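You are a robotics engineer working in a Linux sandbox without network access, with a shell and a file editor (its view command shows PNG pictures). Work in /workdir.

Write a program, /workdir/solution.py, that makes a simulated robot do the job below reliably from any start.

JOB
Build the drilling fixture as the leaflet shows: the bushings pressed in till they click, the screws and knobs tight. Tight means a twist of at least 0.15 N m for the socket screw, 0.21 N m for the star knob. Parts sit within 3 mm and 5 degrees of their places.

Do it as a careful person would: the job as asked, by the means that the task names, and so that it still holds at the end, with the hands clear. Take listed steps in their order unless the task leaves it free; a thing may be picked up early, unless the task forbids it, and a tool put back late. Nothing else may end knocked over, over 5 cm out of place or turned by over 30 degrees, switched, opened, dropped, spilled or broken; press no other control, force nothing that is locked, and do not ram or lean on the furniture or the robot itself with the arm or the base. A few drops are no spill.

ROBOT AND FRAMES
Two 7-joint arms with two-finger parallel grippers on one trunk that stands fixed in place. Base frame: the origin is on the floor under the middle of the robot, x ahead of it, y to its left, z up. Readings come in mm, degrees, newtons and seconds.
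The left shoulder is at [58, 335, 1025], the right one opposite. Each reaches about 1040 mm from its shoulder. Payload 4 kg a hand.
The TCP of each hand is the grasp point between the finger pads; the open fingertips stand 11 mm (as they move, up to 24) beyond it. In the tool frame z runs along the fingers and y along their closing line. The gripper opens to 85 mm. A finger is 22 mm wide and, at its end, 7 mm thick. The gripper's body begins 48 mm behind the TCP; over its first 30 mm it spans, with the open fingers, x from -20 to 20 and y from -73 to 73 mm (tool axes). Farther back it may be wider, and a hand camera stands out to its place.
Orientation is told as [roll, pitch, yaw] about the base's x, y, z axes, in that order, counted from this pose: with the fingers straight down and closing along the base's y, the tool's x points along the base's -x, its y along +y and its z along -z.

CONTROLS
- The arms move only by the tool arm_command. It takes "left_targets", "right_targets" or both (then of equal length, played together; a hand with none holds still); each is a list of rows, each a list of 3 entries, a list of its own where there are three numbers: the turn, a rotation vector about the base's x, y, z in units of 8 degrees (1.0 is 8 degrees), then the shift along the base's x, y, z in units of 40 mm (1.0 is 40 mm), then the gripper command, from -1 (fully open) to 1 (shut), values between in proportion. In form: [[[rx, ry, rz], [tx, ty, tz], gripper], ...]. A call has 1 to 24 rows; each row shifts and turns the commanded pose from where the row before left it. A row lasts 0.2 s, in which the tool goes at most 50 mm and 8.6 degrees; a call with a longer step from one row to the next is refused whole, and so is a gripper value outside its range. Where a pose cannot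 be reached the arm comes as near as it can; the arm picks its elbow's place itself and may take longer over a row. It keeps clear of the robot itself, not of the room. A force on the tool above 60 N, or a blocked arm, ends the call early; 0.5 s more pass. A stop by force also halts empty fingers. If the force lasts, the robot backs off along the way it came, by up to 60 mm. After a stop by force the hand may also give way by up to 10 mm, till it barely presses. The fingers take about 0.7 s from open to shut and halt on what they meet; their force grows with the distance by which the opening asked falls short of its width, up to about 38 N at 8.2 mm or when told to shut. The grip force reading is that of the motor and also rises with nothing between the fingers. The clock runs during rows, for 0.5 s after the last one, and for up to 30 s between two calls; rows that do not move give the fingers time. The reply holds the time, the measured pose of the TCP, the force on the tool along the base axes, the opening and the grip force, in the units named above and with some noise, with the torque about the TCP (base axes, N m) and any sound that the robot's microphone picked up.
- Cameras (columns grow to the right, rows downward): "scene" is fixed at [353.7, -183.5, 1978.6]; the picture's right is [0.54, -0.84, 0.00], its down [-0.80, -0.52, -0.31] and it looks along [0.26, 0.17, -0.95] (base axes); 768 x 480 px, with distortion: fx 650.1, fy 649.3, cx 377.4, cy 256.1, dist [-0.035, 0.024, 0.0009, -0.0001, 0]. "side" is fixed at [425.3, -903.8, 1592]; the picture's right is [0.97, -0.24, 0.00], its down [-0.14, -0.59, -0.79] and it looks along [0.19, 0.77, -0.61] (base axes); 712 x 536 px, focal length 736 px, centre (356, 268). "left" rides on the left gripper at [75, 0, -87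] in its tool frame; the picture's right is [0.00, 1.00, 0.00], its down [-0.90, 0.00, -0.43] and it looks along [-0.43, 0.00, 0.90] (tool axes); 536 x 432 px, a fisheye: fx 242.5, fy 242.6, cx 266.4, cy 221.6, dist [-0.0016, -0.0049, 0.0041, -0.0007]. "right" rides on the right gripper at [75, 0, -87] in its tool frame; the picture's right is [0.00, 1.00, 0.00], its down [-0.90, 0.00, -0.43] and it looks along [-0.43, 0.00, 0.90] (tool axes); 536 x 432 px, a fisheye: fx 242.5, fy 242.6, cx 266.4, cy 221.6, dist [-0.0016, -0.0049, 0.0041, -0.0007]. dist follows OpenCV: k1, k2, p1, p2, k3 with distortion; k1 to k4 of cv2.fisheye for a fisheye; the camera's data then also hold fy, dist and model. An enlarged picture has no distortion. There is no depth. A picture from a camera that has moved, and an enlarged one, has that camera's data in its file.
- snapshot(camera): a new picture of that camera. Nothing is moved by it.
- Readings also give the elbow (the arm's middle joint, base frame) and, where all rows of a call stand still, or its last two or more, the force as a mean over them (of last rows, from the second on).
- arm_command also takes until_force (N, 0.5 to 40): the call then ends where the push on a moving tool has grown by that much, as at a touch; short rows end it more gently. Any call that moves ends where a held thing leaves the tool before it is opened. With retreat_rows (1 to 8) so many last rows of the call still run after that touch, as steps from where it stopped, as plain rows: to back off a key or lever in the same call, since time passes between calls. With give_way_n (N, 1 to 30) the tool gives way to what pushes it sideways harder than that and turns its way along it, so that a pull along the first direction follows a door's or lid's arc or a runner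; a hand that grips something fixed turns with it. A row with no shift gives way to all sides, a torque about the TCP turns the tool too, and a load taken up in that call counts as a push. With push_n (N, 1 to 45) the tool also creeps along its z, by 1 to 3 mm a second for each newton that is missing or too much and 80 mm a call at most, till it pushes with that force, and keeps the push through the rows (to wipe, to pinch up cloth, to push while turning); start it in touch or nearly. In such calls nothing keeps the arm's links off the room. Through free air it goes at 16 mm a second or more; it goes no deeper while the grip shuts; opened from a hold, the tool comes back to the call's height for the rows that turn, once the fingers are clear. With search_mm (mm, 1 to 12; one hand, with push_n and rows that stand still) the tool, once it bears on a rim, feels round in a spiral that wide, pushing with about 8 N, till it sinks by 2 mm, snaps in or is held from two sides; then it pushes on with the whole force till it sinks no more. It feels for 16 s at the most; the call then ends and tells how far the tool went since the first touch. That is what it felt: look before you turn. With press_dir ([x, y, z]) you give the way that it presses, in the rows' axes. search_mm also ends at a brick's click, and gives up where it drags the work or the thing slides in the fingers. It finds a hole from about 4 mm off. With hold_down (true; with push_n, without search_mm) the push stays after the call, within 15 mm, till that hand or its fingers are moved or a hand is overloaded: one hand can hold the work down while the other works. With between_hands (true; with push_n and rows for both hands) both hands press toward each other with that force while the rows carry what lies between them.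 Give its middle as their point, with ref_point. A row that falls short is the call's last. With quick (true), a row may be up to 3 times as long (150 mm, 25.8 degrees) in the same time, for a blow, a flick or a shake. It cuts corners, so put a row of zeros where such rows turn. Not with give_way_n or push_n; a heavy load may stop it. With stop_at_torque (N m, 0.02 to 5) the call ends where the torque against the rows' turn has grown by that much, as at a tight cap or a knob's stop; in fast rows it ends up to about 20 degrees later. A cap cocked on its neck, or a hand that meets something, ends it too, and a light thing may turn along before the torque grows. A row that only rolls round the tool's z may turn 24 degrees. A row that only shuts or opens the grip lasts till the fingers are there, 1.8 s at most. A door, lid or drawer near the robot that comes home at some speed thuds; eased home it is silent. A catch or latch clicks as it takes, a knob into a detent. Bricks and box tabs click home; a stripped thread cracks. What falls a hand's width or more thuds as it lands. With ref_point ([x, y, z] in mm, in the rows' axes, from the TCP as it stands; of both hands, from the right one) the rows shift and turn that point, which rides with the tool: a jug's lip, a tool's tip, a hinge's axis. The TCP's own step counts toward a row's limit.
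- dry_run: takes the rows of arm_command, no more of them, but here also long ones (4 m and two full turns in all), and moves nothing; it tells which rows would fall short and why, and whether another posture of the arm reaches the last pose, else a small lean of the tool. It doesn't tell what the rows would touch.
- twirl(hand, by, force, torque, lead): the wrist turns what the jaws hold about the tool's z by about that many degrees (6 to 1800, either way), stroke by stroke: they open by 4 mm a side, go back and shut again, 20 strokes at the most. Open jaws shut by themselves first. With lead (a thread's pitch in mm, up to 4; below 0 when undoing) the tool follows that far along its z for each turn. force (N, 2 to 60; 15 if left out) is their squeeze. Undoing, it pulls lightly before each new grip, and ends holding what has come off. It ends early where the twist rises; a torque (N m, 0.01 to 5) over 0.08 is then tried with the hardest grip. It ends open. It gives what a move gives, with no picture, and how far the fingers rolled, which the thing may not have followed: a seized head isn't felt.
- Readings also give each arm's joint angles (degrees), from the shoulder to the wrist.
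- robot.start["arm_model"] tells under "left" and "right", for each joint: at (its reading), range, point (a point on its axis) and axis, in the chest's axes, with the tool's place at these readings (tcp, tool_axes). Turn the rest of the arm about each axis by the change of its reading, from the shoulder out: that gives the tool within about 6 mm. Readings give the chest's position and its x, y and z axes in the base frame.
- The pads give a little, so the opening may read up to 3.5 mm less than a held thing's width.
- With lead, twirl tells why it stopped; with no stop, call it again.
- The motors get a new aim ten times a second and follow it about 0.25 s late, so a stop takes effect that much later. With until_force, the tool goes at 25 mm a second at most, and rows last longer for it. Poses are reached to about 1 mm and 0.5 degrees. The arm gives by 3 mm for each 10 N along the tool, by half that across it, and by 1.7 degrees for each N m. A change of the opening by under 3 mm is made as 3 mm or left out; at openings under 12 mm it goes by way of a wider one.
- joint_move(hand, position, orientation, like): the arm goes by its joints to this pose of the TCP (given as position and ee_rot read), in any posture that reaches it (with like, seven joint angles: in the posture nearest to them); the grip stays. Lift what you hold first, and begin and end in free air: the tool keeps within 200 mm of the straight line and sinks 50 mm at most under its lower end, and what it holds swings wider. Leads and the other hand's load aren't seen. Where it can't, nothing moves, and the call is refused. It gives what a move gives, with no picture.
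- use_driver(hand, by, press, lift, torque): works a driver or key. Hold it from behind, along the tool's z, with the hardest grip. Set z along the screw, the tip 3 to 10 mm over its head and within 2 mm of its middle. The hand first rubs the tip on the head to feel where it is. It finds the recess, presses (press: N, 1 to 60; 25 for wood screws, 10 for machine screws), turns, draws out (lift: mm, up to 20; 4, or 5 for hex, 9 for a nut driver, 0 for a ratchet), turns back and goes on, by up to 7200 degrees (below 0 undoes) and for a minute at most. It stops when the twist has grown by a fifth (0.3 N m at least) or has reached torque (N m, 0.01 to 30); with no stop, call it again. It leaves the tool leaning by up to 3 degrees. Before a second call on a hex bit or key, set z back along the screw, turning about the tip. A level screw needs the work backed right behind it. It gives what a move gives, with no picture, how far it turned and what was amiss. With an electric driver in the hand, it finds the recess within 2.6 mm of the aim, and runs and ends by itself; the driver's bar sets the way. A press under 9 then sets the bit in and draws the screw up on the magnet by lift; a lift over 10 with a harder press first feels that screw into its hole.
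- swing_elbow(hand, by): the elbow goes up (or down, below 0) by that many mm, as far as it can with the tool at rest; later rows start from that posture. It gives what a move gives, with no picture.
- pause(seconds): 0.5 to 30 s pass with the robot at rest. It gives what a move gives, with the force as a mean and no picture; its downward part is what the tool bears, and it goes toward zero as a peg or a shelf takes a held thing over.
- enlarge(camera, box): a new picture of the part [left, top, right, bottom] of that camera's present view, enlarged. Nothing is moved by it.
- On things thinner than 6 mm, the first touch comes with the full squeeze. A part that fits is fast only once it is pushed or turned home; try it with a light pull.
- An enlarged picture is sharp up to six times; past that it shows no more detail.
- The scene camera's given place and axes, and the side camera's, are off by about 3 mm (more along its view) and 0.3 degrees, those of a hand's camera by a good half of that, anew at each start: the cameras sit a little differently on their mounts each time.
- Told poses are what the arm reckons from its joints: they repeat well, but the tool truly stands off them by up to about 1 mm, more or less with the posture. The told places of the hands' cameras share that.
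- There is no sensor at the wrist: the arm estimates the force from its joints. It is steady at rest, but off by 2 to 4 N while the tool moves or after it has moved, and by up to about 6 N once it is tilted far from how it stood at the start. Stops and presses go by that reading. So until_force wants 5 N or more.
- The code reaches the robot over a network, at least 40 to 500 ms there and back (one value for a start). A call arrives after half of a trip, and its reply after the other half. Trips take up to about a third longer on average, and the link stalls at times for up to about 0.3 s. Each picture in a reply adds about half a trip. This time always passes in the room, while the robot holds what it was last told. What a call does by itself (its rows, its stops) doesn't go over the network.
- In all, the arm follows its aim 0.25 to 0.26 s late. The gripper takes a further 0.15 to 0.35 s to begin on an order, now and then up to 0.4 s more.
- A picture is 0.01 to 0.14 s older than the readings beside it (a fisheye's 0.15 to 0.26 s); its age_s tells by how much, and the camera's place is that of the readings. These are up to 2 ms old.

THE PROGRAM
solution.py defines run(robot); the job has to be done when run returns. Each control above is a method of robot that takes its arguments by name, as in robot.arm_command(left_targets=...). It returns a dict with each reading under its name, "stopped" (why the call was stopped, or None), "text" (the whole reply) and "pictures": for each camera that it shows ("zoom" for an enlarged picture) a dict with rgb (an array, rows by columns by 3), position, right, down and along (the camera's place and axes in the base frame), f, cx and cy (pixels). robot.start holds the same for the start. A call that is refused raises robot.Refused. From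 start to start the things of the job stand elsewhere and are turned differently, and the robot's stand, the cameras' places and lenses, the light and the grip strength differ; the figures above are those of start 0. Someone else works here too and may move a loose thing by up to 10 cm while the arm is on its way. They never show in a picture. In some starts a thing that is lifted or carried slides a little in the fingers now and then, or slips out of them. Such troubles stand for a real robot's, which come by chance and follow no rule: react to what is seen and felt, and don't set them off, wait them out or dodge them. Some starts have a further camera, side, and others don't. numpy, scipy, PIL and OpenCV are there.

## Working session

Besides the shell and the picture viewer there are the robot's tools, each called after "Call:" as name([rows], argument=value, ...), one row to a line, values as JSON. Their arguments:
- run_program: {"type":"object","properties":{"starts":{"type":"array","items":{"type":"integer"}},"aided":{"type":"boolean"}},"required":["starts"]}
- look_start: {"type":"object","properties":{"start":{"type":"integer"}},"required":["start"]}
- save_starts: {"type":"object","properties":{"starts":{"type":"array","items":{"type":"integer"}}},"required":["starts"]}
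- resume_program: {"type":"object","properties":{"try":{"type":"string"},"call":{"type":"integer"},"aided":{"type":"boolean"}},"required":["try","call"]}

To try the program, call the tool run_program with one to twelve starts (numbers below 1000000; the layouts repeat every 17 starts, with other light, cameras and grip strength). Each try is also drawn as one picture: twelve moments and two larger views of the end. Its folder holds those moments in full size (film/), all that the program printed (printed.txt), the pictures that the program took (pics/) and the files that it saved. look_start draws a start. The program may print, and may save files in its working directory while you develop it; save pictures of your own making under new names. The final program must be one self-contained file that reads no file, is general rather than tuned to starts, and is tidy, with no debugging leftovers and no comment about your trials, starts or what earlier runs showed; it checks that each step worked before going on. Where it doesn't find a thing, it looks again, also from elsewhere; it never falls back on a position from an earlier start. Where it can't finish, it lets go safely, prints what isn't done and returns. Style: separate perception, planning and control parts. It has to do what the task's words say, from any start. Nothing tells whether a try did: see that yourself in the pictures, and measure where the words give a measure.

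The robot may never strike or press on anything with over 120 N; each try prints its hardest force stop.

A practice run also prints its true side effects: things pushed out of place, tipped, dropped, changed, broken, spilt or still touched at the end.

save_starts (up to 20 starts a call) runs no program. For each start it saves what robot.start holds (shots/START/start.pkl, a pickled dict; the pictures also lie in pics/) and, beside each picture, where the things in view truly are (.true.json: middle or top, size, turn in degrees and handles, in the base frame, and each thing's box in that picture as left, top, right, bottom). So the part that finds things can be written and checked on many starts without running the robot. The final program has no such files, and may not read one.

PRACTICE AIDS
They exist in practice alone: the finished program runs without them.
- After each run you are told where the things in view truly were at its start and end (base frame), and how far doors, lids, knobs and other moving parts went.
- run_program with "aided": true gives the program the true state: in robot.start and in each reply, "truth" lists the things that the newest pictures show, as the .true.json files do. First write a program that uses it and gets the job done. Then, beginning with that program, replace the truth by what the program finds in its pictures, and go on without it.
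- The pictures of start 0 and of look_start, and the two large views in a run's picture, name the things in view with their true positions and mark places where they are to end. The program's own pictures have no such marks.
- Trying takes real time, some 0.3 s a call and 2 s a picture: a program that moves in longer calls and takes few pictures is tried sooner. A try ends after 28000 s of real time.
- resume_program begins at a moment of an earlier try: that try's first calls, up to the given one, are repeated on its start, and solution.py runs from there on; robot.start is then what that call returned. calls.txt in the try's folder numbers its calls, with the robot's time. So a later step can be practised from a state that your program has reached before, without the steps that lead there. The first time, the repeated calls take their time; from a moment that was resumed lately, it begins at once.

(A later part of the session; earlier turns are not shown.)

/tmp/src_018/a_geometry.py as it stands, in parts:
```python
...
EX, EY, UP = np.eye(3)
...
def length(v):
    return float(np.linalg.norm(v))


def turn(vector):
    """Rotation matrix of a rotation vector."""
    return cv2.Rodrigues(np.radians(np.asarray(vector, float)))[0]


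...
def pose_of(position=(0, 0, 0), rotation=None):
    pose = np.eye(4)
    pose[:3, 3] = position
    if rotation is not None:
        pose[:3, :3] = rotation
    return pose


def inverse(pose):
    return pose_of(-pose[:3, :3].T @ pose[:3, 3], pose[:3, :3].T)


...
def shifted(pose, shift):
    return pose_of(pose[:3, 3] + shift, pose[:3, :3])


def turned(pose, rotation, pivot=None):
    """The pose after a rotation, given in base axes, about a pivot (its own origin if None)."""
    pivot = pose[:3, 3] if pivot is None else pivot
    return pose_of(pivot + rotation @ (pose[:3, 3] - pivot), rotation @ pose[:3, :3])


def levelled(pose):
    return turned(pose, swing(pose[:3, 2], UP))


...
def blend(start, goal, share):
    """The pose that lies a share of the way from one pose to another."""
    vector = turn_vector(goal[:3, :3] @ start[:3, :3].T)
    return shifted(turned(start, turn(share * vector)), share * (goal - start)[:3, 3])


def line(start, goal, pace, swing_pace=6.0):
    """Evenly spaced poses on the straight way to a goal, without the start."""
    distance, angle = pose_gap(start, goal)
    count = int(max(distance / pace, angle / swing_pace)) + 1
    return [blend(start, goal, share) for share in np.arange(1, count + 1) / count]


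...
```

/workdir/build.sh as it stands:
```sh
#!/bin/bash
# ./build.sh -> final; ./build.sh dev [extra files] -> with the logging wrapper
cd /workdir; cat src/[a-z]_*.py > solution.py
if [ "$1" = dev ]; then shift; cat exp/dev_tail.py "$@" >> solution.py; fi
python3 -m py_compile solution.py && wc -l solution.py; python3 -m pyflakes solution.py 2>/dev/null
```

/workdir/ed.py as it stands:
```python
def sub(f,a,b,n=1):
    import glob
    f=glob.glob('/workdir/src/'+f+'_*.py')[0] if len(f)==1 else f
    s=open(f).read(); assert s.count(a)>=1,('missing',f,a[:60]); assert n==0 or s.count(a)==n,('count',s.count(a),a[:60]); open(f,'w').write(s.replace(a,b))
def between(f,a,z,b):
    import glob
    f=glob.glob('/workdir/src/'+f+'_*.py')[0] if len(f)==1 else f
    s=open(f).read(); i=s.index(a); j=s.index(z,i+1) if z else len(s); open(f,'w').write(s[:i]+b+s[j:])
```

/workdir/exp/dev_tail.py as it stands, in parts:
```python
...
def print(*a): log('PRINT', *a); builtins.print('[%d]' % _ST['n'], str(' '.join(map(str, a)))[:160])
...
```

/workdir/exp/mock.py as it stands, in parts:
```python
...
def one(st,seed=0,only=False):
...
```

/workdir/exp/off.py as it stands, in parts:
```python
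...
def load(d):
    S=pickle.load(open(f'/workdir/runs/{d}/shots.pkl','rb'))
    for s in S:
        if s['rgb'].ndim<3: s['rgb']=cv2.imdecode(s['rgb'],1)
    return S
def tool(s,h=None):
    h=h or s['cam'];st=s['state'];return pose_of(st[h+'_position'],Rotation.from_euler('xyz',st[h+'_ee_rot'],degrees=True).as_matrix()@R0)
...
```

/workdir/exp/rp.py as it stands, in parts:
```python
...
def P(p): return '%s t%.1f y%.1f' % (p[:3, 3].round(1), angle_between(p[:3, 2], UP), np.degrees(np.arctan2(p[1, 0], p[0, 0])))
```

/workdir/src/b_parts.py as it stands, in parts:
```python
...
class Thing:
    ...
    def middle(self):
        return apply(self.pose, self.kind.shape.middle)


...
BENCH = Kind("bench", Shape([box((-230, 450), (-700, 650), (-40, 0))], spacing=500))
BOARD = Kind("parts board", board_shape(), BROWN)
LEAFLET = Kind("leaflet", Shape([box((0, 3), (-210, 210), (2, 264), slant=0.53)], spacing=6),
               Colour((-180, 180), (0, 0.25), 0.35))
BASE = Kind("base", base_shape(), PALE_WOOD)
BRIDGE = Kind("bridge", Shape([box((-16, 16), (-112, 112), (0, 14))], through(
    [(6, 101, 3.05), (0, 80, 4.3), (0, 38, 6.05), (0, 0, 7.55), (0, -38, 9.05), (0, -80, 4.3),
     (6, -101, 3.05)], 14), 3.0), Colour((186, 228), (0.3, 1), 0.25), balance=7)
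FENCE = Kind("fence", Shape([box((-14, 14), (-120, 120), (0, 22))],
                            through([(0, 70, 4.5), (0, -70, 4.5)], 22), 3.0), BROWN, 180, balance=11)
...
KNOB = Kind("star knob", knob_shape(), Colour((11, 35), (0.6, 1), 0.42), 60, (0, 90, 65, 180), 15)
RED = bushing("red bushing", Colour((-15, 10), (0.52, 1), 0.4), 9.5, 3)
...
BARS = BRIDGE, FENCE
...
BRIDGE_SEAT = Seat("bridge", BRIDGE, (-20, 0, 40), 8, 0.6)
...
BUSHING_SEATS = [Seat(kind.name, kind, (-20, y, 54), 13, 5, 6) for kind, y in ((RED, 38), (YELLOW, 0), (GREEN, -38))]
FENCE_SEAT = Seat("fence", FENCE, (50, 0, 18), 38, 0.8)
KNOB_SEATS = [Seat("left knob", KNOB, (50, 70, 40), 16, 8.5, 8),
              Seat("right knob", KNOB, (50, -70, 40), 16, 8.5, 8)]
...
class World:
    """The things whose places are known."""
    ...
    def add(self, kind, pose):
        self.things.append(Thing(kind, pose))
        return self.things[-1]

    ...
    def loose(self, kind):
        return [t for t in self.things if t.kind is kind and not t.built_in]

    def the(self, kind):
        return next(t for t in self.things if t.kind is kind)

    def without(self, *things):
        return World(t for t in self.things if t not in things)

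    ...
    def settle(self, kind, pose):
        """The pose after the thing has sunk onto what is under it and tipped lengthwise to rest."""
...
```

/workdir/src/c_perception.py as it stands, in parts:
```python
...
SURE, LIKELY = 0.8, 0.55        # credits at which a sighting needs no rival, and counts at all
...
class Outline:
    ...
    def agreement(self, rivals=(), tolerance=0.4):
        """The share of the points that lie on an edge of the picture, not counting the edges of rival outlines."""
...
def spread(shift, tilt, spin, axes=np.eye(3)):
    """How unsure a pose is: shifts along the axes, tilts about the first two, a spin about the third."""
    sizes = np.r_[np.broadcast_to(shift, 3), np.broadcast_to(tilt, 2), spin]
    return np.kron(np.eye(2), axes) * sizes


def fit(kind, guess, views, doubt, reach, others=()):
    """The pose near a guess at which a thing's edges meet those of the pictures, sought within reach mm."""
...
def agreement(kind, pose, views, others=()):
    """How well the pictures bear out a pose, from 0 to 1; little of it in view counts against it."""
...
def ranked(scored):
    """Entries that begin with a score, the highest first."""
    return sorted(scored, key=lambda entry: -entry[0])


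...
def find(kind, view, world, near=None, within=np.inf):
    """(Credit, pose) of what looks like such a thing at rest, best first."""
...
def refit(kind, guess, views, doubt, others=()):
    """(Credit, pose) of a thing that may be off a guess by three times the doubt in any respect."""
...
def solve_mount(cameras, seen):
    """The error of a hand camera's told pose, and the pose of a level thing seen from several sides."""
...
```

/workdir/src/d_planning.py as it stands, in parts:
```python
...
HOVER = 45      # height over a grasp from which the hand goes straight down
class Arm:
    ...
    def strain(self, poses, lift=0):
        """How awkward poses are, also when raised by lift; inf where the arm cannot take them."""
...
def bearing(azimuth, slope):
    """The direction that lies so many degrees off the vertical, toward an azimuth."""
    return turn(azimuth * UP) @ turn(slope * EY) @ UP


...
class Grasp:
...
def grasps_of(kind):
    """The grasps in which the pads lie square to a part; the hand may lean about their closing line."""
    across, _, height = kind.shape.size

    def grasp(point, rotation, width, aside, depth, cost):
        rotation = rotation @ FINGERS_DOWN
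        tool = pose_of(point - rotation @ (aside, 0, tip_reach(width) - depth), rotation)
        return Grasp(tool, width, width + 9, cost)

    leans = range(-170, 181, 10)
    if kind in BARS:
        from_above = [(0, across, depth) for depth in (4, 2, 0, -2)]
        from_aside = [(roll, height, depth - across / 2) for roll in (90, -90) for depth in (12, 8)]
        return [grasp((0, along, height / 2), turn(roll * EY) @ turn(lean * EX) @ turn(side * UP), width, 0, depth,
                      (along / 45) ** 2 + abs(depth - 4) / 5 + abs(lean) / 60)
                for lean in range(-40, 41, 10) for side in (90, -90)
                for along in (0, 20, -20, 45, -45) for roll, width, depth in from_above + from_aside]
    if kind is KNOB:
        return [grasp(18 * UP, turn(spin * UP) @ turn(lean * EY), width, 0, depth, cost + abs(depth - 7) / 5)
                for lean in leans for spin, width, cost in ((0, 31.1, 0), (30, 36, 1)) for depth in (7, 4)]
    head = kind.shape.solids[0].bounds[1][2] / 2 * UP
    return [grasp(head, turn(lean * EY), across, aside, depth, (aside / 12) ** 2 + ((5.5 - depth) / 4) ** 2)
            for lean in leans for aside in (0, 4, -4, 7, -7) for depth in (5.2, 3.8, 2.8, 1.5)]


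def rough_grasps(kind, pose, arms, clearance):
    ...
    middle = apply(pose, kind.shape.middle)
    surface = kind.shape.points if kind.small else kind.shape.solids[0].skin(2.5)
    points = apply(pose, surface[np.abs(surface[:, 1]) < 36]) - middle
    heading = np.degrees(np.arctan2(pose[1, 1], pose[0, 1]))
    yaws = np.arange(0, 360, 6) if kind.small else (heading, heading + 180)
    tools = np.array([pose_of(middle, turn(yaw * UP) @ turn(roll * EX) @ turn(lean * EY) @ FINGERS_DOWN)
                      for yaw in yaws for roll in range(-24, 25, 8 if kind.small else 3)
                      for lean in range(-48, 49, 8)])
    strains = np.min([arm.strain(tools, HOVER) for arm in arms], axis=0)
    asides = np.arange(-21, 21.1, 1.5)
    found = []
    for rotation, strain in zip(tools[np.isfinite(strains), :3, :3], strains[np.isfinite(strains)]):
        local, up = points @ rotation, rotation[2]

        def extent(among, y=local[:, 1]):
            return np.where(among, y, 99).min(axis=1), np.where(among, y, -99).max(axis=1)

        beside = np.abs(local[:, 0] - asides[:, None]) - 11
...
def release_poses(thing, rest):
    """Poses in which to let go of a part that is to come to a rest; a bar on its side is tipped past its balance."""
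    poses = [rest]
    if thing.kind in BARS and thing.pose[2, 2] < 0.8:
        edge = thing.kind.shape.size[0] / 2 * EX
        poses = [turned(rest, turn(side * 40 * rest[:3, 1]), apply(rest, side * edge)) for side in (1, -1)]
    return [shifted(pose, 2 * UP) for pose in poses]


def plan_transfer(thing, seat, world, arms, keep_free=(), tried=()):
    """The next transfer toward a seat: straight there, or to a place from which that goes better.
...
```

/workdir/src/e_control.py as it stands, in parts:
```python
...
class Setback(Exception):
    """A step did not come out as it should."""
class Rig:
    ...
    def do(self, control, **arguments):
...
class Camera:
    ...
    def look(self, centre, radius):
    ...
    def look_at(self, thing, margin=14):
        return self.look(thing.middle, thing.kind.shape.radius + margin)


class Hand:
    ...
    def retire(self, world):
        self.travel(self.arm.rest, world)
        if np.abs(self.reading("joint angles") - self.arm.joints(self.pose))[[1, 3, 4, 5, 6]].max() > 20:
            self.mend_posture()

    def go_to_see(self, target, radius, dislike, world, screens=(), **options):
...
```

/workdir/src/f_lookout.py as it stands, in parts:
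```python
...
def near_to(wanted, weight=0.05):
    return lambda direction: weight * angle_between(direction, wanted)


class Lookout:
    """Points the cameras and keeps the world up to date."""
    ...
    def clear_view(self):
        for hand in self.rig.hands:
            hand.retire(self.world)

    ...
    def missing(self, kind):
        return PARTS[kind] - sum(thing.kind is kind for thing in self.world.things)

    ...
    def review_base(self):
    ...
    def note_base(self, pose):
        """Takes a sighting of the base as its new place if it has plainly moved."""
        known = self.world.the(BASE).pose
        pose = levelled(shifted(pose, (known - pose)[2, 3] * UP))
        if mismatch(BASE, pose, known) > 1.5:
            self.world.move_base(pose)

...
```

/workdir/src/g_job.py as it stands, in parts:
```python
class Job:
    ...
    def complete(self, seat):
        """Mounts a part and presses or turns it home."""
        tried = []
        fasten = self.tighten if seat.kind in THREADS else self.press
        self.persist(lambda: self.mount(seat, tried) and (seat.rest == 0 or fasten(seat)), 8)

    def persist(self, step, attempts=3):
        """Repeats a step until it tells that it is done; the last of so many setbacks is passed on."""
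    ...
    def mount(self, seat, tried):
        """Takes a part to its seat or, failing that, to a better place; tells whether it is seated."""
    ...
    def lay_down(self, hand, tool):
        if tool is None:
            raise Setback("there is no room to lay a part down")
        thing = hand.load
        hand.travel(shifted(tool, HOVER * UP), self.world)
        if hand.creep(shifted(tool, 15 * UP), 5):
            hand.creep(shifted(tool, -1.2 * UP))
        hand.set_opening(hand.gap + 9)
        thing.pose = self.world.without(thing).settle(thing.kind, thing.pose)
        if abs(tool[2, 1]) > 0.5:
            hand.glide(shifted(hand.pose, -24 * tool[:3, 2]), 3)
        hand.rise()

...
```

```bash
cd /workdir && export OMP_NUM_THREADS=1 && cat > /tmp/e.py <<'E'
from ed import *
between('f','    def clear_view(self):','    def missing(self, kind):','''    def clear_view(self):
        """Takes both hands aside, in whichever order they make way for each other."""
        left, right = self.rig.hands
        with suppress(Setback):
            left.retire(self.world)
        right.retire(self.world)
        left.retire(self.world)

    def look_from_anywhere(self, attempt, point, radius):
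        """The first result that attempt(camera) gives: from overhead, or else from either hand over a point."""
        self.clear_view()
        result = attempt(self.rig.overhead)
        for hand in self.rig.hands:
            if result is None:
                with suppress(Setback):
                    hand.go_to_see(point, radius, near_to(UP), self.world)
                    result = attempt(hand.camera)
                hand.retire(self.world)
        return result

    def get_bearings(self):
        """Finds the base, the board and the leaflet, and corrects all cameras on the base."""
        world, overhead = self.world, self.rig.overhead
        ahead = np.mean([arm.shoulder for arm in self.rig.arms], axis=0) + (650, 0, -275)
        world.add(BENCH, pose_of(ahead + 150 * UP))     # keeps the hands high until the bench has been seen
        things = self.look_from_anywhere(partial(self.survey, ahead), ahead, 400)
        if things is None:
            raise Setback("the fixture's base on its board is nowhere to be seen")
        world.things = things
        bench, base, *scenery = things
        true_base = blend(*(self.calibrate(hand) for hand in self.rig.hands), 0.5)
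        correction = true_base @ inverse(base.pose)
        view = overhead.look_at(base)
        from_overhead = fit(BASE, base.pose, [view], spread((8, 8, 25), 0, 2), 12)
        if agreement(BASE, from_overhead, [view]) > LIKELY:
            overhead.error = inverse(overhead.mount) @ true_base @ inverse(from_overhead) @ view.camera
        base.pose = true_base
        for thing, depth in zip(scenery, (0, 9)):
            guess = correction @ thing.pose
            sight = (guess - overhead.pose)[:3, 3]
            guess = shifted(guess, sight * (base.pose[2, 3] - depth - guess[2, 3]) / sight[2])
            thing.pose = fit(thing.kind, guess, [overhead.look_at(thing)], spread((6, 6, 0), 0, 2), 12, [base])
        bench.pose = shifted(world.the(BOARD).pose, -9 * UP)

    @staticmethod
    def survey(ahead, camera):
        """The bench, the base, the board and, if it shows, the leaflet, as a camera has them; or None."""
        for height in (0, 45, -45, 90, -90):
            overview = camera.look(ahead, 900)
            for _, rough in find(BASE, overview, World([Thing(BENCH, pose_of(ahead + height * UP))]), ahead, 420)[:1]:
                view = camera.look_at(Thing(BASE, rough))
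                poses = [fit(BASE, turned(levelled(rough), turn(flip * UP)), [view], spread((8, 8, 25), 0, 2), 8)
                         for flip in (0, 180)]
                trust, pose = ranked((agreement(BASE, pose, [view]), pose) for pose in poses)[0]
                seen = World([Thing(BENCH, shifted(pose, -9 * UP)), Thing(BASE, pose)])
                for kind, within in ((BOARD, 160), (LEAFLET, 600)):
                    sightings = find(kind, overview, World(seen.things[:1]), pose[:3, 3], within)
                    if sightings and sightings[0][0] > 0.45:
                        seen.add(kind, levelled(sightings[0][1]))
                if trust > LIKELY and seen.loose(BOARD):
                    return seen.things
        return None

    def calibrate(self, hand):
        """Corrects a hand's camera from views of the base, and tells where that camera has the base."""
        base = self.world.the(BASE)
        toward = hand.arm.shoulder - base.middle
        azimuth = np.degrees(np.arctan2(toward[1], toward[0]))
        cameras, seen = [], []
        for aside, slope, twist in ((0, 15, -100), (75, 45, -30), (-75, 45, 30), (0, 15, 100),
                                    (40, 30, 70), (-40, 30, -70), (0, 30, 0)):
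            if len(seen) == 4:
                break
            with suppress(Setback):
                hand.go_to_see(base.middle, 110, near_to(bearing(azimuth + aside, slope)), self.world, twists=[twist])
                view = hand.camera.look_at(base)
                pose = fit(BASE, base.pose, [view], spread(8, 0.5, 1), 16)
                if agreement(BASE, pose, [view]) > 0.62:
                    cameras.append(view.camera)
                    seen.append(pose)
        if len(seen) < 3:
            raise Setback(f"the {hand.name} camera does not make out the base")
        hand.camera.error, pose = solve_mount(cameras, seen)
        hand.retire(self.world)
        return pose

''')
between('f','    def review_base(self):','    def note_base(self, pose):','''    def review_base(self):
        pose = self.look_from_anywhere(self.spot_base, self.world.the(BASE).middle, 200)
        if pose is None:
            raise Setback("the fixture's base is not where it was")
        self.note_base(pose)

    def spot_base(self, camera):
        """The pose of the base at or near its known place, or None."""
        base = self.world.the(BASE)
        built = [thing for thing in self.world.things if thing.built_in]
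        trust, pose = refit(BASE, base.pose, [camera.look_at(base, 30)], spread((8, 8, 0), 0, 4), built)
        if trust < LIKELY:
            farther = find(BASE, camera.look_at(base, 160), World([Thing(BENCH, base.pose)]))
            trust, pose = ranked([(trust, pose), *farther])[0]
        return pose if trust > 0.45 else None

''')
E
PYTHONPATH=. python3 /tmp/e.py; bash build.sh; cat > /tmp/a.py <<'E'
exec(open('/workdir/exp/mock.py').read().split("if __name__")[0])
import builtins
P0=builtins.print
for st,seed in((0,0),(2,0),(14,0),(5,3),(7,104),(9,108)):
  for kind in BARS:
    for roll in (90,-50):
        j=one(st,seed,True);w=j.world;t=w.the(kind);o=w.without(t)
        t.pose=o.settle(kind,turned(t.pose,turn(roll*t.pose[:3,1]),t.middle))
        seat=BRIDGE_SEAT if kind is BRIDGE else FENCE_SEAT
        t0=time.time();tr=plan_transfer(t,seat.pose(j.base,1),w,j.rig.arms)
        P0(st,seed,kind.name,roll,t.middle.round(),'NONE' if not tr.arm else '%s c%.1f w%.0f ex%d pick %s put %s part %s'%(tr.arm.name,tr.cost,tr.grasp.width,tr.grasp.exact,P(tr.pick),P(tr.put),P(tr.put@inverse(tr.grasp.tool))),'%.1fs'%(time.time()-t0))
E
python3 /tmp/a.py
```

```text
2236 solution.py
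0 0 bridge 90 [549.  48. 765.] right c5.2 w14 ex1 pick [549.3  48.  793.2] t180.0 y86.3 put [ 643.3 -366.5  784.7] t130.0 y-30.0 part [ 651.9 -351.8  761.3] t40.0 y60.0 1.7s
0 0 bridge -50 [549.  48. 766.] left c3.3 w35 ex0 pick [555.1  47.6 781. ] t159.0 y-93.7 put [601.3  55.  782.6] t169.0 y-90.0 part [593.7  55.  761.3] t40.0 y180.0 1.1s
0 0 fence 90 [623. 346. 760.] left c4.7 w22 ex1 pick [621.2 351.9 785.6] t167.0 y106.3 put [599.3 265.2 784.8] t129.3 y22.3 part [601.6 252.2 760. ] t40.0 y120.0 1.1s
0 0 fence -50 [623. 346. 764.] left c2.7 w36 ex0 pick [622.2 343.1 773.7] t168.0 y-72.5 put [620.2  98.4 777.9] t169.1 y89.4 part [613.3  95.  760. ] t40.0 y180.0 1.1s
2 0 bridge 90 [615. 280. 764.] left c4.5 w14 ex1 pick [616.  281.5 792.5] t176.7 y39.5 put [592.  218.5 786.3] t130.0 y-0.0 part [592.  201.4 762.8] t40.0 y-90.0 1.1s
2 0 bridge -50 [615. 280. 765.] left c3.2 w35 ex0 pick [615.2 285.2 777.7] t163.0 y37.4 put [585.1 192.1 781.4] t173.2 y58.7 part [588.7 187.  762.8] t40.0 y-30.0 1.2s
2 0 fence 90 [716.  82. 772.] left c6.5 w22 ex1 pick [667.   81.9 797.2] t170.1 y-0.3 put [647.2 140.5 793.3] t129.3 y-7.7 part [696.7 152.9 768.6] t40.0 y90.0 1.4s
2 0 fence -50 [716.  82. 775.] left c2.2 w35 ex0 pick [715.   80.6 785.4] t170.0 y-1.1 put [601.8  96.5 780. ] t171.0 y-89.4 part [608.2  95.1 761.6] t40.0 y-0.0 0.6s
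14 0 bridge 90 [718. 464. 756.] left c4.4 w14 ex1 pick [718.  464.3 784.3] t179.9 y-27.6 put [628.3 521.5 775.7] t130.0 y30.0 part [636.9 506.8 752.3] t40.0 y-60.0 1.1s
14 0 bridge -50 [718. 464. 757.] left c3.1 w35 ex0 pick [716.1 471.2 773.1] t156.1 y-22.5 put [610.1 460.6 774.6] t162.3 y2.3 part [615.  453.7 752.3] t40.0 y-90.0 1.0s
14 0 fence 90 [715. 232. 770.] left c4.7 w22 ex1 pick [695.4 232.  796. ] t179.9 y-0.0 put [577.4 326.8 785. ] t130.0 y30.0 part [588.4 347.8 760. ] t40.0 y120.0 1.1s
14 0 fence -50 [715. 232. 774.] left c2.0 w36 ex0 pick [715.4 230.4 783.8] t171.0 y-0.0 put [598.8 319.9 778.5] t179.0 y60.0 part [592.8 323.4 760. ] t40.0 y150.0 0.9s
5 3 bridge 90 [764. 301. 765.] left c4.8 w14 ex1 pick [745.9 293.3 793.2] t179.9 y23.8 put [776.  253.5 784.7] t130.0 y-30.0 part [801.9 258.2 761.3] t40.0 y60.0 1.4s
5 3 bridge -50 [764. 301. 766.] left c3.3 w35 ex0 pick [761.8 294.6 782. ] t156.1 y18.7 put [599.4  -0.1 783.6] t162.1 y-92.3 part [606.3  -5.  761.3] t40.0 y-0.0 1.0s
5 3 fence 90 [647. 147. 770.] left c7.7 w22 ex1 pick [612.5 161.6 791.8] t163.4 y-23.3 put [601.8 -38.8 784. ] t127.2 y-74.4 part [613.3 -75.  760. ] t40.0 y180.0 1.0s
5 3 fence -50 [647. 147. 773.] left c2.1 w36 ex0 pick [646.5 145.3 782.7] t168.0 y-24.6 put [579.8  54.3 777.8] t175.2 y-90.4 part [586.7  55.  760. ] t40.0 y0.0 0.8s
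7 104 bridge 90 [787. 495. 756.] left c6.1 w14 ex1 pick [801.5 497.6 787.7] t170.0 y10.7 put [655.5 503.3 778. ] t129.3 y22.3 part [633.1 513.2 752.3] t40.0 y120.0 1.1s
7 104 bridge -50 [787. 495. 757.] left c3.2 w35 ex0 pick [783.3 487.4 774. ] t153.8 y4.8 put [636.3 497.2 775.8] t160.7 y26.9 part [636.9 506.8 752.3] t40.0 y120.0 1.1s
7 104 fence 90 [871. 369. 763.] left c7.3 w28 ex0 pick [863.9 369.6 780.8] t159.0 y84.1 put [841.  325.6 785.1] t151.0 y-60.0 part [842.8 326.6 760. ] t40.0 y30.0 0.5s
7 104 fence -50 [871. 369. 767.] left c7.0 w22 ex1 pick [854.2 370.6 786.6] t140.0 y84.1 put [610.3 518.2 776. ] t130.0 y30.0 part [616.6 507.2 751. ] t40.0 y120.0 0.9s
9 108 bridge 90 [644. 169. 765.] left c5.1 w14 ex1 pick [643.5 169.1 793.5] t180.0 y-143.4 put [695.4  53.5 792.1] t130.0 y-0.0 part [695.4  36.4 768.7] t40.0 y-90.0 1.2s
9 108 bridge -50 [644. 169. 766.] left c3.3 w35 ex0 pick [645.3 162.6 782.6] t157.6 y33.7 put [578.8  -2.4 784.3] t166.4 y-91.5 part [586.6  -4.9 761.7] t40.0 y-0.0 1.4s
9 108 fence 90 [874.  45. 763.] left c7.8 w28 ex0 pick [862.7  64.2 783.5] t134.4 y-101.0 put [609.7 -14.4 788.6] t133.5 y-69.8 part [607.1 -34.9 760.4] t40.0 y180.0 0.6s
9 108 fence -50 [874.  45. 767.] right c7.3 w22 ex1 pick [860.1  34.2 785.8] t136.0 y-68.9 put [ 587.8 -466.7  784.4] t127.2 y-44.4 part [ 593.4 -453.3  760.4] t40.0 y30.0 1.4s
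```

```bash
cd /workdir && export OMP_NUM_THREADS=1 && cat > /tmp/e.py <<'E'
from ed import *
sub('d','''    strains = np.min([arm.strain(tools, HOVER) for arm in arms], axis=0)
    asides''','''    if kind in BARS:
        tools = tools[np.abs(tools[:, :3, 1] @ pose[:3, :3]).max(axis=1) > 0.945]
    strains = np.min([arm.strain(tools, HOVER) for arm in arms], axis=0)
    asides''')
sub('d',"        poses = [turned(rest, turn(side * 40","        poses += [turned(rest, turn(side * 40")
sub('g',"if abs(tool[2, 1]) > 0.5:","if thing.kind in BARS and abs(tool[2, 1]) > 0.35:")
E
PYTHONPATH=. python3 /tmp/e.py; python3 /tmp/a.py | grep -- "-50" | cut -c1-170
cat > exp/drops2.py <<'E'

# ---- practice only: a short job with many drops of moving parts ----
_DR = {'rng': None, 'left': {BRIDGE: 3, FENCE: 4, KNOB: 1, RED: 1}, 'at': None, 'load': None}
_fo = Hand.follow
def _fo2(self, poses, **o):
    if _DR['rng'] is None: _DR['rng'] = np.random.default_rng(int(abs(self.rig.overhead.mount[:3, 3]).sum() * 10))
    k = None if self.load is None else self.load.kind
    if k is not None and self.origin is not _DR['load']:
        _DR['load'], _DR['at'] = self.origin, (16 + _DR['rng'].uniform(0, 260)) if k.small or self.origin[2, 2] > .8 else 1e9
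    if _DR['left'].get(k) and not o and self.opening == 0:
        for i, (a, b) in enumerate(zip([self.pose] + poses, poses[:19])):
            _DR['at'] -= length((a - b)[:3, 3])
            if _DR['at'] < 0:
                _DR['left'][k] -= 1; _DR['at'] = 1e9
                rows = self.rows(line(self.pose, poses[0], 45, 8.5) + (poses + poses[-1:] * 4)[1:i + 4])
                for row in rows[self.name + '_targets'][max(i - 1, 0):]: row[2] = 1 - 2 * (self.gap + 5) / 85
                self.rig.do('arm_command', **rows); self.rig.do('arm_command', **self.rows([self.pose]))
                print('INJECT', k.name, (b @ inverse(self.grasp.tool))[:3, 3].round())
                return _fo(self, [self.pose])
    return _fo(self, poses, **o)
Hand.follow = _fo2
def _build(self):
    self.lookout.get_bearings()
    self.complete(BRIDGE_SEAT)
    self.persist(self.draw_base_near, 6)
    for seat in (BUSHING_SEATS[0], FENCE_SEAT): self.complete(seat)
    self.persist(partial(self.mount, KNOB_SEATS[0], []), 7)
Job.build = _build
_sv = Lookout.survey
Lookout.survey = staticmethod(lambda ahead, camera: None if camera.hand is None and int(camera.mount[2, 3] * 10) % 3 == 0 else _sv(ahead, camera))
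E
bash build.sh dev exp/drops2.py
```

```text
0 0 bridge -50 [549.  48. 766.] right c12.3 w14 ex1 pick [527.7  15.3 788.9] t136.1 y73.1 put [575.1  21.  786.1] t127.2 y74.4 part [593.7  55.  761.3] t40.0 y180.0 1.0s
0 0 fence -50 [623. 346. 764.] left c9.7 w27 ex0 pick [626.5 361.  780.9] t151.4 y112.9 put [609.8  82.8 784.2] t144.2 y-81.5 part [613.3  95.  760. ] t40.0 y180.0 0.7s
2 0 bridge -50 [615. 280. 765.] left c4.9 w32 ex1 pick [591.4 285.7 781.8] t128.4 y31.7 put [584.1 171.6 784.3] t170.0 y60.0 part [591.9 185.2 752.6] t0.0 y-30.0 1.5s
2 0 fence -50 [716.  82. 775.] left c6.0 w22 ex1 pick [716.6  98.2 795.2] t140.0 y-0.3 put [696.4  99.1 793.6] t130.0 y-0.0 part [696.4  86.4 768.6] t40.0 y90.0 1.1s
14 0 bridge -50 [718. 464. 757.] left c8.4 w14 ex1 pick [726.1 436.7 781.6] t140.1 y-27.6 put [640.5 495.8 778.3] t130.0 y30.0 part [613.1 503.2 752.3] t40.0 y-60.0 1.4s
14 0 fence -50 [715. 232. 774.] left c6.2 w22 ex1 pick [715.5 248.6 793.7] t140.0 y-0.0 put [585.3 353.2 785. ] t130.0 y30.0 part [591.6 342.2 760. ] t40.0 y-60.0 1.3s
5 3 bridge -50 [764. 301. 766.] left c6.4 w14 ex1 pick [756.9 317.9 787.4] t140.0 y23.8 put [648.3 421.5 775.7] t130.0 y30.0 part [656.9 406.8 752.3] t40.0 y120.0 1.1s
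5 3 fence -50 [647. 147. 773.] left c4.5 w28 ex1 pick [621.3 139.9 786.1] t129.9 y-23.3 put [590.   75.  783.4] t180.0 y-90.0 part [590.  55. 751.] t0.0 y0.0 0.9s
7 104 bridge -50 [787. 495. 757.] left c8.0 w14 ex1 pick [758.4 510.1 781. ] t139.0 y17.2 put [604.8 511.1 778. ] t129.3 y37.7 part [636.9 506.8 752.3] t40.0 y120.0 1.3s
7 104 fence -50 [871. 369. 767.] left c8.5 w27 ex0 pick [863.3 368.1 783.2] t156.0 y-95.9 put [841.  323.8 783.3] t146.0 y-60.0 part [842.8 326.6 760. ] t40.0 y-150.0 0.7
9 108 bridge -50 [644. 169. 766.] left c7.0 w14 ex1 pick [636.8 186.3 787.4] t139.0 y30.1 put [700.3  53.1 791.8] t129.3 y-7.7 part [695.4  36.4 768.7] t40.0 y90.0 1.6s
9 108 fence -50 [874.  45. 767.] right c7.3 w22 ex1 pick [860.1  34.2 785.8] t136.0 y-68.9 put [ 587.8 -466.7  784.4] t127.2 y-44.4 part [ 593.4 -453.3  760.4] t40.0 y30.
2358 solution.py
```

Call:
run_program(starts=[18,116,36,106,112,109,113])

```text
start 18: the program ran to its end; ended at 1656 s after 1000 calls; force stops 0; side effects: none; picture: runs/020_start18/film.png
truly, at the start (base frame, mm): bushing bridge middle [838.0, 223.0, 754.0], turned 142.0 degrees; fixture fence middle [677.0, 233.0, 758.0], turned -73.0 degrees; stop pin middle [747.0, -345.0, 773.0], turned -90.0 degrees; socket screw middle [695.0, -402.0, 754.0], turned -178.0 degrees; socket screw middle [540.0, -318.0, 751.0], turned -171.0 degrees; star knob middle [560.0, 12.0, 762.0], turned 98.0 degrees; star knob middle [614.0, -128.0, 762.0], turned 102.0 degrees; red drill bushing middle [705.0, -345.0, 770.0], turned -90.0 degrees; yellow drill bushing middle [610.0, -345.0, 770.0], turned -90.0 degrees; green drill bushing middle [657.0, -345.0, 770.0], turned -90.0 degrees; t-handle hex key middle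 [760.0, -435.0, 812.0], turned -90.0 degrees; drilling fixture base middle [725.0, -150.0, 777.0], turned -90.0 degrees
truly, at the end (base frame, mm): bushing bridge middle [705.0, -149.0, 796.0], turned -90.0 degrees; fixture fence middle [774.0, -148.0, 778.0], turned -90.0 degrees; stop pin middle [747.0, -345.0, 773.0], turned -90.0 degrees; socket screw middle [695.0, -402.0, 754.0], turned -178.0 degrees; socket screw middle [540.0, -318.0, 751.0], turned -170.0 degrees; star knob middle [774.0, -78.0, 809.0], turned 46.0 degrees; star knob middle [641.0, -455.0, 762.0], turned 60.0 degrees; red drill bushing middle [705.0, -111.0, 802.0], turned -45.0 degrees; yellow drill bushing middle [610.0, -345.0, 770.0], turned -90.0 degrees; green drill bushing middle [657.0, -345.0, 770.0], turned -90.0 degrees
[103] INJECT bridge [697. 106. 812.]
[104] Setback: the bridge is not between the fingers.
[152] INJECT bridge [626.  48. 816.]
[153] Setback: the bridge is not between the fingers.
[200] INJECT bridge [667. -12. 845.]
[201] Setback: the bridge is not between the fingers.
[381] INJECT star knob [ 614. -127.  785.]
[382] Setback: the star knob is not between the fingers.
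[498] INJECT red bushing [ 665. -218.  826.]
[499] Setback: the red bushing is not between the fingers.
[639] INJECT fence [674. 230. 826.]
[640] Setback: the fence is not between the fingers.
[688] INJECT fence [682.  87. 825.]
[689] Setback: the fence is not between the fingers.
[735] INJECT fence [702.  88. 823.]
[736] Setback: the fence is not between the fingers.
[791] INJECT fence [714. 117. 809.]
[792] Setback: the fence is not between the fingers.
[1000] Not done: left screw, right screw, yellow bushing, green bushing, left knob, right knob, stop pin.
[1000] real 2308 cpu 424 sim 1650 MB 414

start 116: the program ran to its end; ended at 985 s after 633 calls; force stops 0; side effects: none; picture: runs/020_start116/film.png
truly, at the start (base frame, mm): bushing bridge middle [717.0, 464.0, 752.0], turned 152.0 degrees; fixture fence middle [715.0, 232.0, 767.0], turned 0.0 degrees; stop pin middle [747.0, -145.0, 773.0], turned -90.0 degrees; socket screw middle [718.0, -109.0, 754.0], turned -87.0 degrees; socket screw middle [851.0, -57.0, 754.0], turned -178.0 degrees; star knob middle [507.0, 70.0, 756.0], turned -87.0 degrees; star knob middle [581.0, 148.0, 762.0], turned -117.0 degrees; red drill bushing middle [705.0, -145.0, 770.0], turned -90.0 degrees; yellow drill bushing middle [610.0, -145.0, 770.0], turned -90.0 degrees; green drill bushing middle [657.0, -145.0, 770.0], turned -90.0 degrees; t-handle hex key middle [760.0, -235.0, 812.0], turned -90.0 degrees
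truly, at the end (base frame, mm): bushing bridge middle [634.0, 265.0, 762.0], turned -176.0 degrees; fixture fence middle [715.0, 237.0, 767.0], turned 6.0 degrees; stop pin middle [747.0, -145.0, 773.0], turned -90.0 degrees; socket screw middle [718.0, -109.0, 754.0], turned -87.0 degrees; socket screw middle [851.0, -57.0, 754.0], turned -178.0 degrees; star knob middle [507.0, 70.0, 756.0], turned -87.0 degrees; star knob middle [681.0, 335.0, 765.0], turned -134.0 degrees; red drill bushing middle [705.0, -145.0, 770.0], turned -90.0 degrees; yellow drill bushing middle [610.0, -145.0, 770.0], turned -90.0 degrees; green drill bushing middle [657.0, -145.0, 770.0], turned -90.0 degrees; hinge box middle [610.0, -585.0, 748.0], turned -6.0 degrees
[106] INJECT bridge [717. 463. 780.]
[107] Setback: the bridge is not between the fingers.
[201] INJECT bridge [661. 251. 800.]
[202] Setback: the bridge is not between the fingers.
[252] INJECT bridge [652. 241. 804.]
[253] Setback: the bridge is not between the fingers.
[332] INJECT star knob [687. 318. 796.]
[333] Setback: the star knob is not between the fingers.
[374] Setback: the fingers cannot get at the bridge.
[431] Setback: the fingers cannot get at the bridge.
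[486] Setback: the fingers cannot get at the bridge.
[541] Setback: the fingers cannot get at the bridge.
[596] Setback: the fingers cannot get at the bridge.
[596] Giving up: the fingers cannot get at the bridge.
[633] Not done: bridge, left screw, right screw, red bushing, yellow bushing, green bushing, fence, left knob, right knob, stop pin.
[633] real 1621 cpu 404 sim 984 MB 418

start 36: the program ran to its end; ended at 2529 s after 1674 calls; force stops 0; side effects: none; picture: runs/020_start36/film.png
truly, at the start (base frame, mm): bushing bridge middle [613.0, 281.0, 754.0], turned -140.0 degrees; fixture fence middle [715.0, 82.0, 767.0], turned 0.0 degrees; stop pin middle [747.0, -295.0, 773.0], turned -90.0 degrees; socket screw middle [618.0, -388.0, 754.0], turned -165.0 degrees; socket screw middle [619.0, -168.0, 754.0], turned 144.0 degrees; star knob middle [555.0, 23.0, 762.0], turned -76.0 degrees; star knob middle [793.0, 246.0, 762.0], turned -56.0 degrees; red drill bushing middle [705.0, -295.0, 770.0], turned -90.0 degrees; yellow drill bushing middle [610.0, -295.0, 770.0], turned -90.0 degrees; green drill bushing middle [657.0, -295.0, 770.0], turned -90.0 degrees; drilling fixture base middle [725.0, -100.0, 777.0], turned -90.0 degrees; fixture parts board middle [715.0, -100.0, 769.0], turned -90.0 degrees; t-handle hex key middle [760.0, -385.0, 812.0], turned -90.0 degrees
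truly, at the end (base frame, mm): bushing bridge middle [703.0, -100.0, 796.0], turned -91.0 degrees; fixture fence middle [716.0, 70.0, 767.0], turned 2.0 degrees; stop pin middle [746.0, -307.0, 773.0], turned -89.0 degrees; socket screw middle [618.0, -399.0, 754.0], turned -166.0 degrees; socket screw middle [668.0, -421.0, 754.0], turned -104.0 degrees; star knob middle [589.0, 137.0, 762.0], turned -64.0 degrees; star knob middle [794.0, 232.0, 762.0], turned -56.0 degrees; red drill bushing middle [704.0, -307.0, 770.0], turned 32.0 degrees; yellow drill bushing middle [609.0, -307.0, 770.0], turned -88.0 degrees; green drill bushing middle [656.0, -307.0, 770.0], turned -93.0 degrees
[97] INJECT bridge [659.  88. 804.]
[98] Setback: the bridge is not between the fingers.
[155] INJECT bridge [640.  89. 804.]
[156] Setback: the bridge is not between the fingers.
[211] INJECT bridge [672.  -2. 810.]
[212] Setback: the bridge is not between the fingers.
[331] INJECT star knob [590. 155. 797.]
[332] Setback: the star knob is not between the fingers.
[454] INJECT red bushing [ 706. -296.  797.]
[455] Setback: the red bushing is not between the fingers.
[623] Setback: no red bushing is to be seen.
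[781] Setback: no red bushing is to be seen.
[940] Setback: no red bushing is to be seen.
[1097] Setback: no red bushing is to be seen.
[1253] Setback: no red bushing is to be seen.
[1408] Setback: no red bushing is to be seen.
[1564] Setback: no red bushing is to be seen.
[1564] Giving up: no red bushing is to be seen.
[1674] Not done: left screw, right screw, red bushing, yellow bushing, green bushing, fence, left knob, right knob, stop pin.
[1674] real 3090 cpu 371 sim 2517 MB 461

start 106: the program ran to its end; ended at 1232 s after 737 calls; force stops 0; side effects: none; picture: runs/020_start106/film.png
truly, at the start (base frame, mm): bushing bridge middle [715.0, 100.0, 763.0], turned 0.0 degrees; fixture fence middle [715.0, 32.0, 767.0], turned 0.0 degrees; stop pin middle [747.0, -345.0, 773.0], turned -90.0 degrees; socket screw middle [565.0, -429.0, 754.0], turned -122.0 degrees; socket screw middle [698.0, -420.0, 754.0], turned -67.0 degrees; star knob middle [745.0, 157.0, 762.0], turned -27.0 degrees; star knob middle [814.0, 299.0, 753.0], turned -121.0 degrees; red drill bushing middle [705.0, -345.0, 770.0], turned -90.0 degrees; yellow drill bushing middle [610.0, -345.0, 770.0], turned -90.0 degrees; green drill bushing middle [657.0, -345.0, 770.0], turned -90.0 degrees; t-handle hex key middle [760.0, -435.0, 812.0], turned -90.0 degrees; drilling fixture base middle [725.0, -150.0, 777.0], turned -90.0 degrees; fixture parts board middle [715.0, -150.0, 769.0], turned -90.0 degrees
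truly, at the end (base frame, mm): bushing bridge middle [707.0, -149.0, 796.0], turned -90.0 degrees; fixture fence middle [776.0, -149.0, 778.0], turned 90.0 degrees; stop pin middle [747.0, -345.0, 773.0], turned -90.0 degrees; socket screw middle [565.0, -429.0, 754.0], turned -122.0 degrees; socket screw middle [698.0, -420.0, 754.0], turned -67.0 degrees; star knob middle [745.0, 157.0, 762.0], turned -27.0 degrees; star knob middle [776.0, -79.0, 809.0], turned -121.0 degrees; red drill bushing middle [707.0, -111.0, 802.0], turned -124.0 degrees; yellow drill bushing middle [610.0, -345.0, 770.0], turned -90.0 degrees; green drill bushing middle [657.0, -345.0, 770.0], turned -90.0 degrees
[99] INJECT bridge [715.  87. 845.]
[100] Setback: the bridge is not between the fingers.
[145] INJECT bridge [711. 103. 792.]
[146] Setback: the bridge is not between the fingers.
[203] INJECT bridge [708. -98. 829.]
[204] Setback: the bridge is not between the fingers.
[357] INJECT red bushing [ 699. -323.  819.]
[358] Setback: the red bushing is not between the fingers.
[497] INJECT fence [ 703. -149.  810.]
[498] Setback: the fence is not between the fingers.
[624] INJECT star knob [780. 188. 797.]
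[625] Setback: the star knob is not between the fingers.
[737] Not done: left screw, right screw, yellow bushing, green bushing, left knob, right knob, stop pin.
[737] real 1698 cpu 200 sim 1224 MB 442

start 112: the program ran to its end; ended at 1160 s after 615 calls; force stops 0; side effects: none; picture: runs/020_start112/film.png
truly, at the start (base frame, mm): bushing bridge middle [612.0, 192.0, 756.0], turned 58.0 degrees; fixture fence middle [715.0, 32.0, 767.0], turned 0.0 degrees; stop pin middle [747.0, -345.0, 773.0], turned -90.0 degrees; socket screw middle [570.0, -110.0, 754.0], turned -109.0 degrees; socket screw middle [623.0, -421.0, 754.0], turned 168.0 degrees; star knob middle [834.0, 258.0, 753.0], turned 155.0 degrees; star knob middle [906.0, -23.0, 755.0], turned 104.0 degrees; red drill bushing middle [705.0, -345.0, 770.0], turned -90.0 degrees; yellow drill bushing middle [610.0, -345.0, 770.0], turned -90.0 degrees; green drill bushing middle [657.0, -345.0, 770.0], turned -90.0 degrees; t-handle hex key middle [760.0, -435.0, 812.0], turned -90.0 degrees; fixture parts board middle [715.0, -150.0, 769.0], turned -90.0 degrees; drilling fixture base middle [725.0, -150.0, 777.0], turned -90.0 degrees
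truly, at the end (base frame, mm): bushing bridge middle [661.0, 52.0, 763.0], turned -1.0 degrees; fixture fence middle [713.0, 20.0, 767.0], turned -1.0 degrees; stop pin middle [747.0, -345.0, 773.0], turned -90.0 degrees; socket screw middle [679.0, -424.0, 754.0], turned -123.0 degrees; socket screw middle [623.0, -421.0, 754.0], turned 168.0 degrees; star knob middle [834.0, 258.0, 753.0], turned 155.0 degrees; star knob middle [906.0, -23.0, 755.0], turned 104.0 degrees; red drill bushing middle [705.0, -345.0, 770.0], turned -90.0 degrees; yellow drill bushing middle [610.0, -345.0, 770.0], turned -90.0 degrees; green drill bushing middle [657.0, -345.0, 770.0], turned -90.0 degrees
[106] INJECT bridge [667.  32. 842.]
[107] Setback: the bridge is not between the fingers.
[217] Setback: the fingers cannot get at the bridge.
[277] Setback: the fingers cannot get at the bridge.
[337] Setback: the fingers cannot get at the bridge.
[397] Setback: the fingers cannot get at the bridge.
[457] Setback: the fingers cannot get at the bridge.
[517] Setback: the fingers cannot get at the bridge.
[578] Setback: the fingers cannot get at the bridge.
[578] Giving up: the fingers cannot get at the bridge.
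[615] Not done: bridge, left screw, right screw, red bushing, yellow bushing, green bushing, fence, left knob, right knob, stop pin.
[615] real 1845 cpu 499 sim 1160 MB 441

start 109: the program ran to its end; ended at 1506 s after 1015 calls; force stops 0; side effects: none; picture: runs/020_start109/film.png
truly, at the start (base frame, mm): bushing bridge middle [598.0, 332.0, 759.0], turned 131.0 degrees; fixture fence middle [867.0, 170.0, 760.0], turned -92.0 degrees; stop pin middle [747.0, -145.0, 773.0], turned -90.0 degrees; socket screw middle [665.0, -210.0, 754.0], turned -104.0 degrees; socket screw middle [621.0, 28.0, 754.0], turned -150.0 degrees; star knob middle [822.0, 368.0, 762.0], turned -50.0 degrees; star knob middle [732.0, 396.0, 762.0], turned 56.0 degrees; red drill bushing middle [705.0, -145.0, 770.0], turned -90.0 degrees; yellow drill bushing middle [610.0, -145.0, 770.0], turned -90.0 degrees; green drill bushing middle [657.0, -145.0, 770.0], turned -90.0 degrees; hinge box middle [610.0, -585.0, 748.0], turned -6.0 degrees; shelf pin box middle [715.0, -590.0, 749.0], turned 5.0 degrees
truly, at the end (base frame, mm): bushing bridge middle [706.0, 48.0, 796.0], turned -90.0 degrees; fixture fence middle [776.0, 49.0, 778.0], turned 90.0 degrees; stop pin middle [747.0, -145.0, 773.0], turned -90.0 degrees; socket screw middle [665.0, -210.0, 754.0], turned -104.0 degrees; socket screw middle [601.0, 355.0, 754.0], turned -67.0 degrees; star knob middle [822.0, 368.0, 762.0], turned -50.0 degrees; star knob middle [776.0, 119.0, 809.0], turned 45.0 degrees; red drill bushing middle [706.0, 86.0, 802.0], turned 12.0 degrees; yellow drill bushing middle [610.0, -145.0, 770.0], turned -90.0 degrees; green drill bushing middle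 [657.0, -145.0, 770.0], turned -90.0 degrees; hinge box middle [610.0, -585.0, 748.0], turned -6.0 degrees
[98] INJECT bridge [650. 197. 807.]
[99] Setback: the bridge is not between the fingers.
[152] INJECT bridge [705.  50. 815.]
[153] Setback: the bridge is not between the fingers.
[345] INJECT red bushing [ 706. -146.  797.]
[346] Setback: the red bushing is not between the fingers.
[489] Setback: the fingers cannot get at the fence.
[517] Setback: the fence is no longer where it was.
[564] INJECT fence [835. 232. 794.]
[565] Setback: the fence is not between the fingers.
[609] INJECT fence [704. 287. 802.]
[610] Setback: the fence is not between the fingers.
[725] INJECT fence [674.  51. 815.]
[726] Setback: the fence is not between the fingers.
[793] INJECT fence [674.  51. 820.]
[794] Setback: the fence is not between the fingers.
[912] INJECT star knob [726. 374. 795.]
[913] Setback: the star knob is not between the fingers.
[1015] Not done: left screw, right screw, yellow bushing, green bushing, left knob, right knob, stop pin.
[1015] real 2068 cpu 324 sim 1502 MB 369

start 113: the program ran to its end; ended at 1198 s after 530 calls; force stops 0; side effects: none; picture: runs/020_start113/film.png
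truly, at the start (base frame, mm): bushing bridge middle [867.0, -137.0, 756.0], turned -91.0 degrees; fixture fence middle [715.0, 32.0, 767.0], turned 0.0 degrees; stop pin middle [747.0, -345.0, 773.0], turned -90.0 degrees; socket screw middle [604.0, -419.0, 754.0], turned -34.0 degrees; socket screw middle [620.0, -199.0, 754.0], turned -137.0 degrees; star knob middle [705.0, 170.0, 762.0], turned 10.0 degrees; star knob middle [669.0, 264.0, 753.0], turned 71.0 degrees; red drill bushing middle [705.0, -345.0, 770.0], turned -90.0 degrees; yellow drill bushing middle [610.0, -345.0, 770.0], turned -90.0 degrees; green drill bushing middle [657.0, -345.0, 770.0], turned -90.0 degrees; t-handle hex key middle [760.0, -435.0, 812.0], turned -90.0 degrees
truly, at the end (base frame, mm): bushing bridge middle [749.0, -140.0, 756.0], turned -91.0 degrees; fixture fence middle [715.0, 32.0, 767.0], turned 0.0 degrees; stop pin middle [747.0, -345.0, 773.0], turned -90.0 degrees; socket screw middle [604.0, -419.0, 754.0], turned -34.0 degrees; socket screw middle [661.0, -456.0, 754.0], turned -96.0 degrees; star knob middle [705.0, 170.0, 762.0], turned 10.0 degrees; star knob middle [669.0, 264.0, 753.0], turned 71.0 degrees; red drill bushing middle [705.0, -345.0, 770.0], turned -90.0 degrees; yellow drill bushing middle [610.0, -345.0, 770.0], turned -90.0 degrees; green drill bushing middle [657.0, -345.0, 770.0], turned -90.0 degrees
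[156] Setback: the fingers cannot get at the bridge.
[194] INJECT bridge [ 772. -134.  775.]
[195] Setback: the bridge is not between the fingers.
[244] INJECT bridge [ 773. -134.  785.]
[245] Setback: the bridge is not between the fingers.
[297] INJECT bridge [ 727. -141.  830.]
[298] Setback: the bridge is not between the fingers.
[348] Setback: the bridge cannot be pushed along.
[384] Setback: the bridge cannot be pushed along.
[420] Setback: the bridge cannot be pushed along.
[457] Setback: the bridge cannot be pushed along.
[457] Giving up: the bridge cannot be pushed along.
[477] Setback: the bridge cannot be pushed along.
[502] Setback: the bridge cannot be pushed along.
[527] Setback: the bridge cannot be pushed along.
[527] Not done: the base is not back in its place.
[530] Not done: bridge, left screw, right screw, red bushing, yellow bushing, green bushing, fence, left knob, right knob, stop pin.
[530] real 2009 cpu 669 sim 1198 MB 431
```

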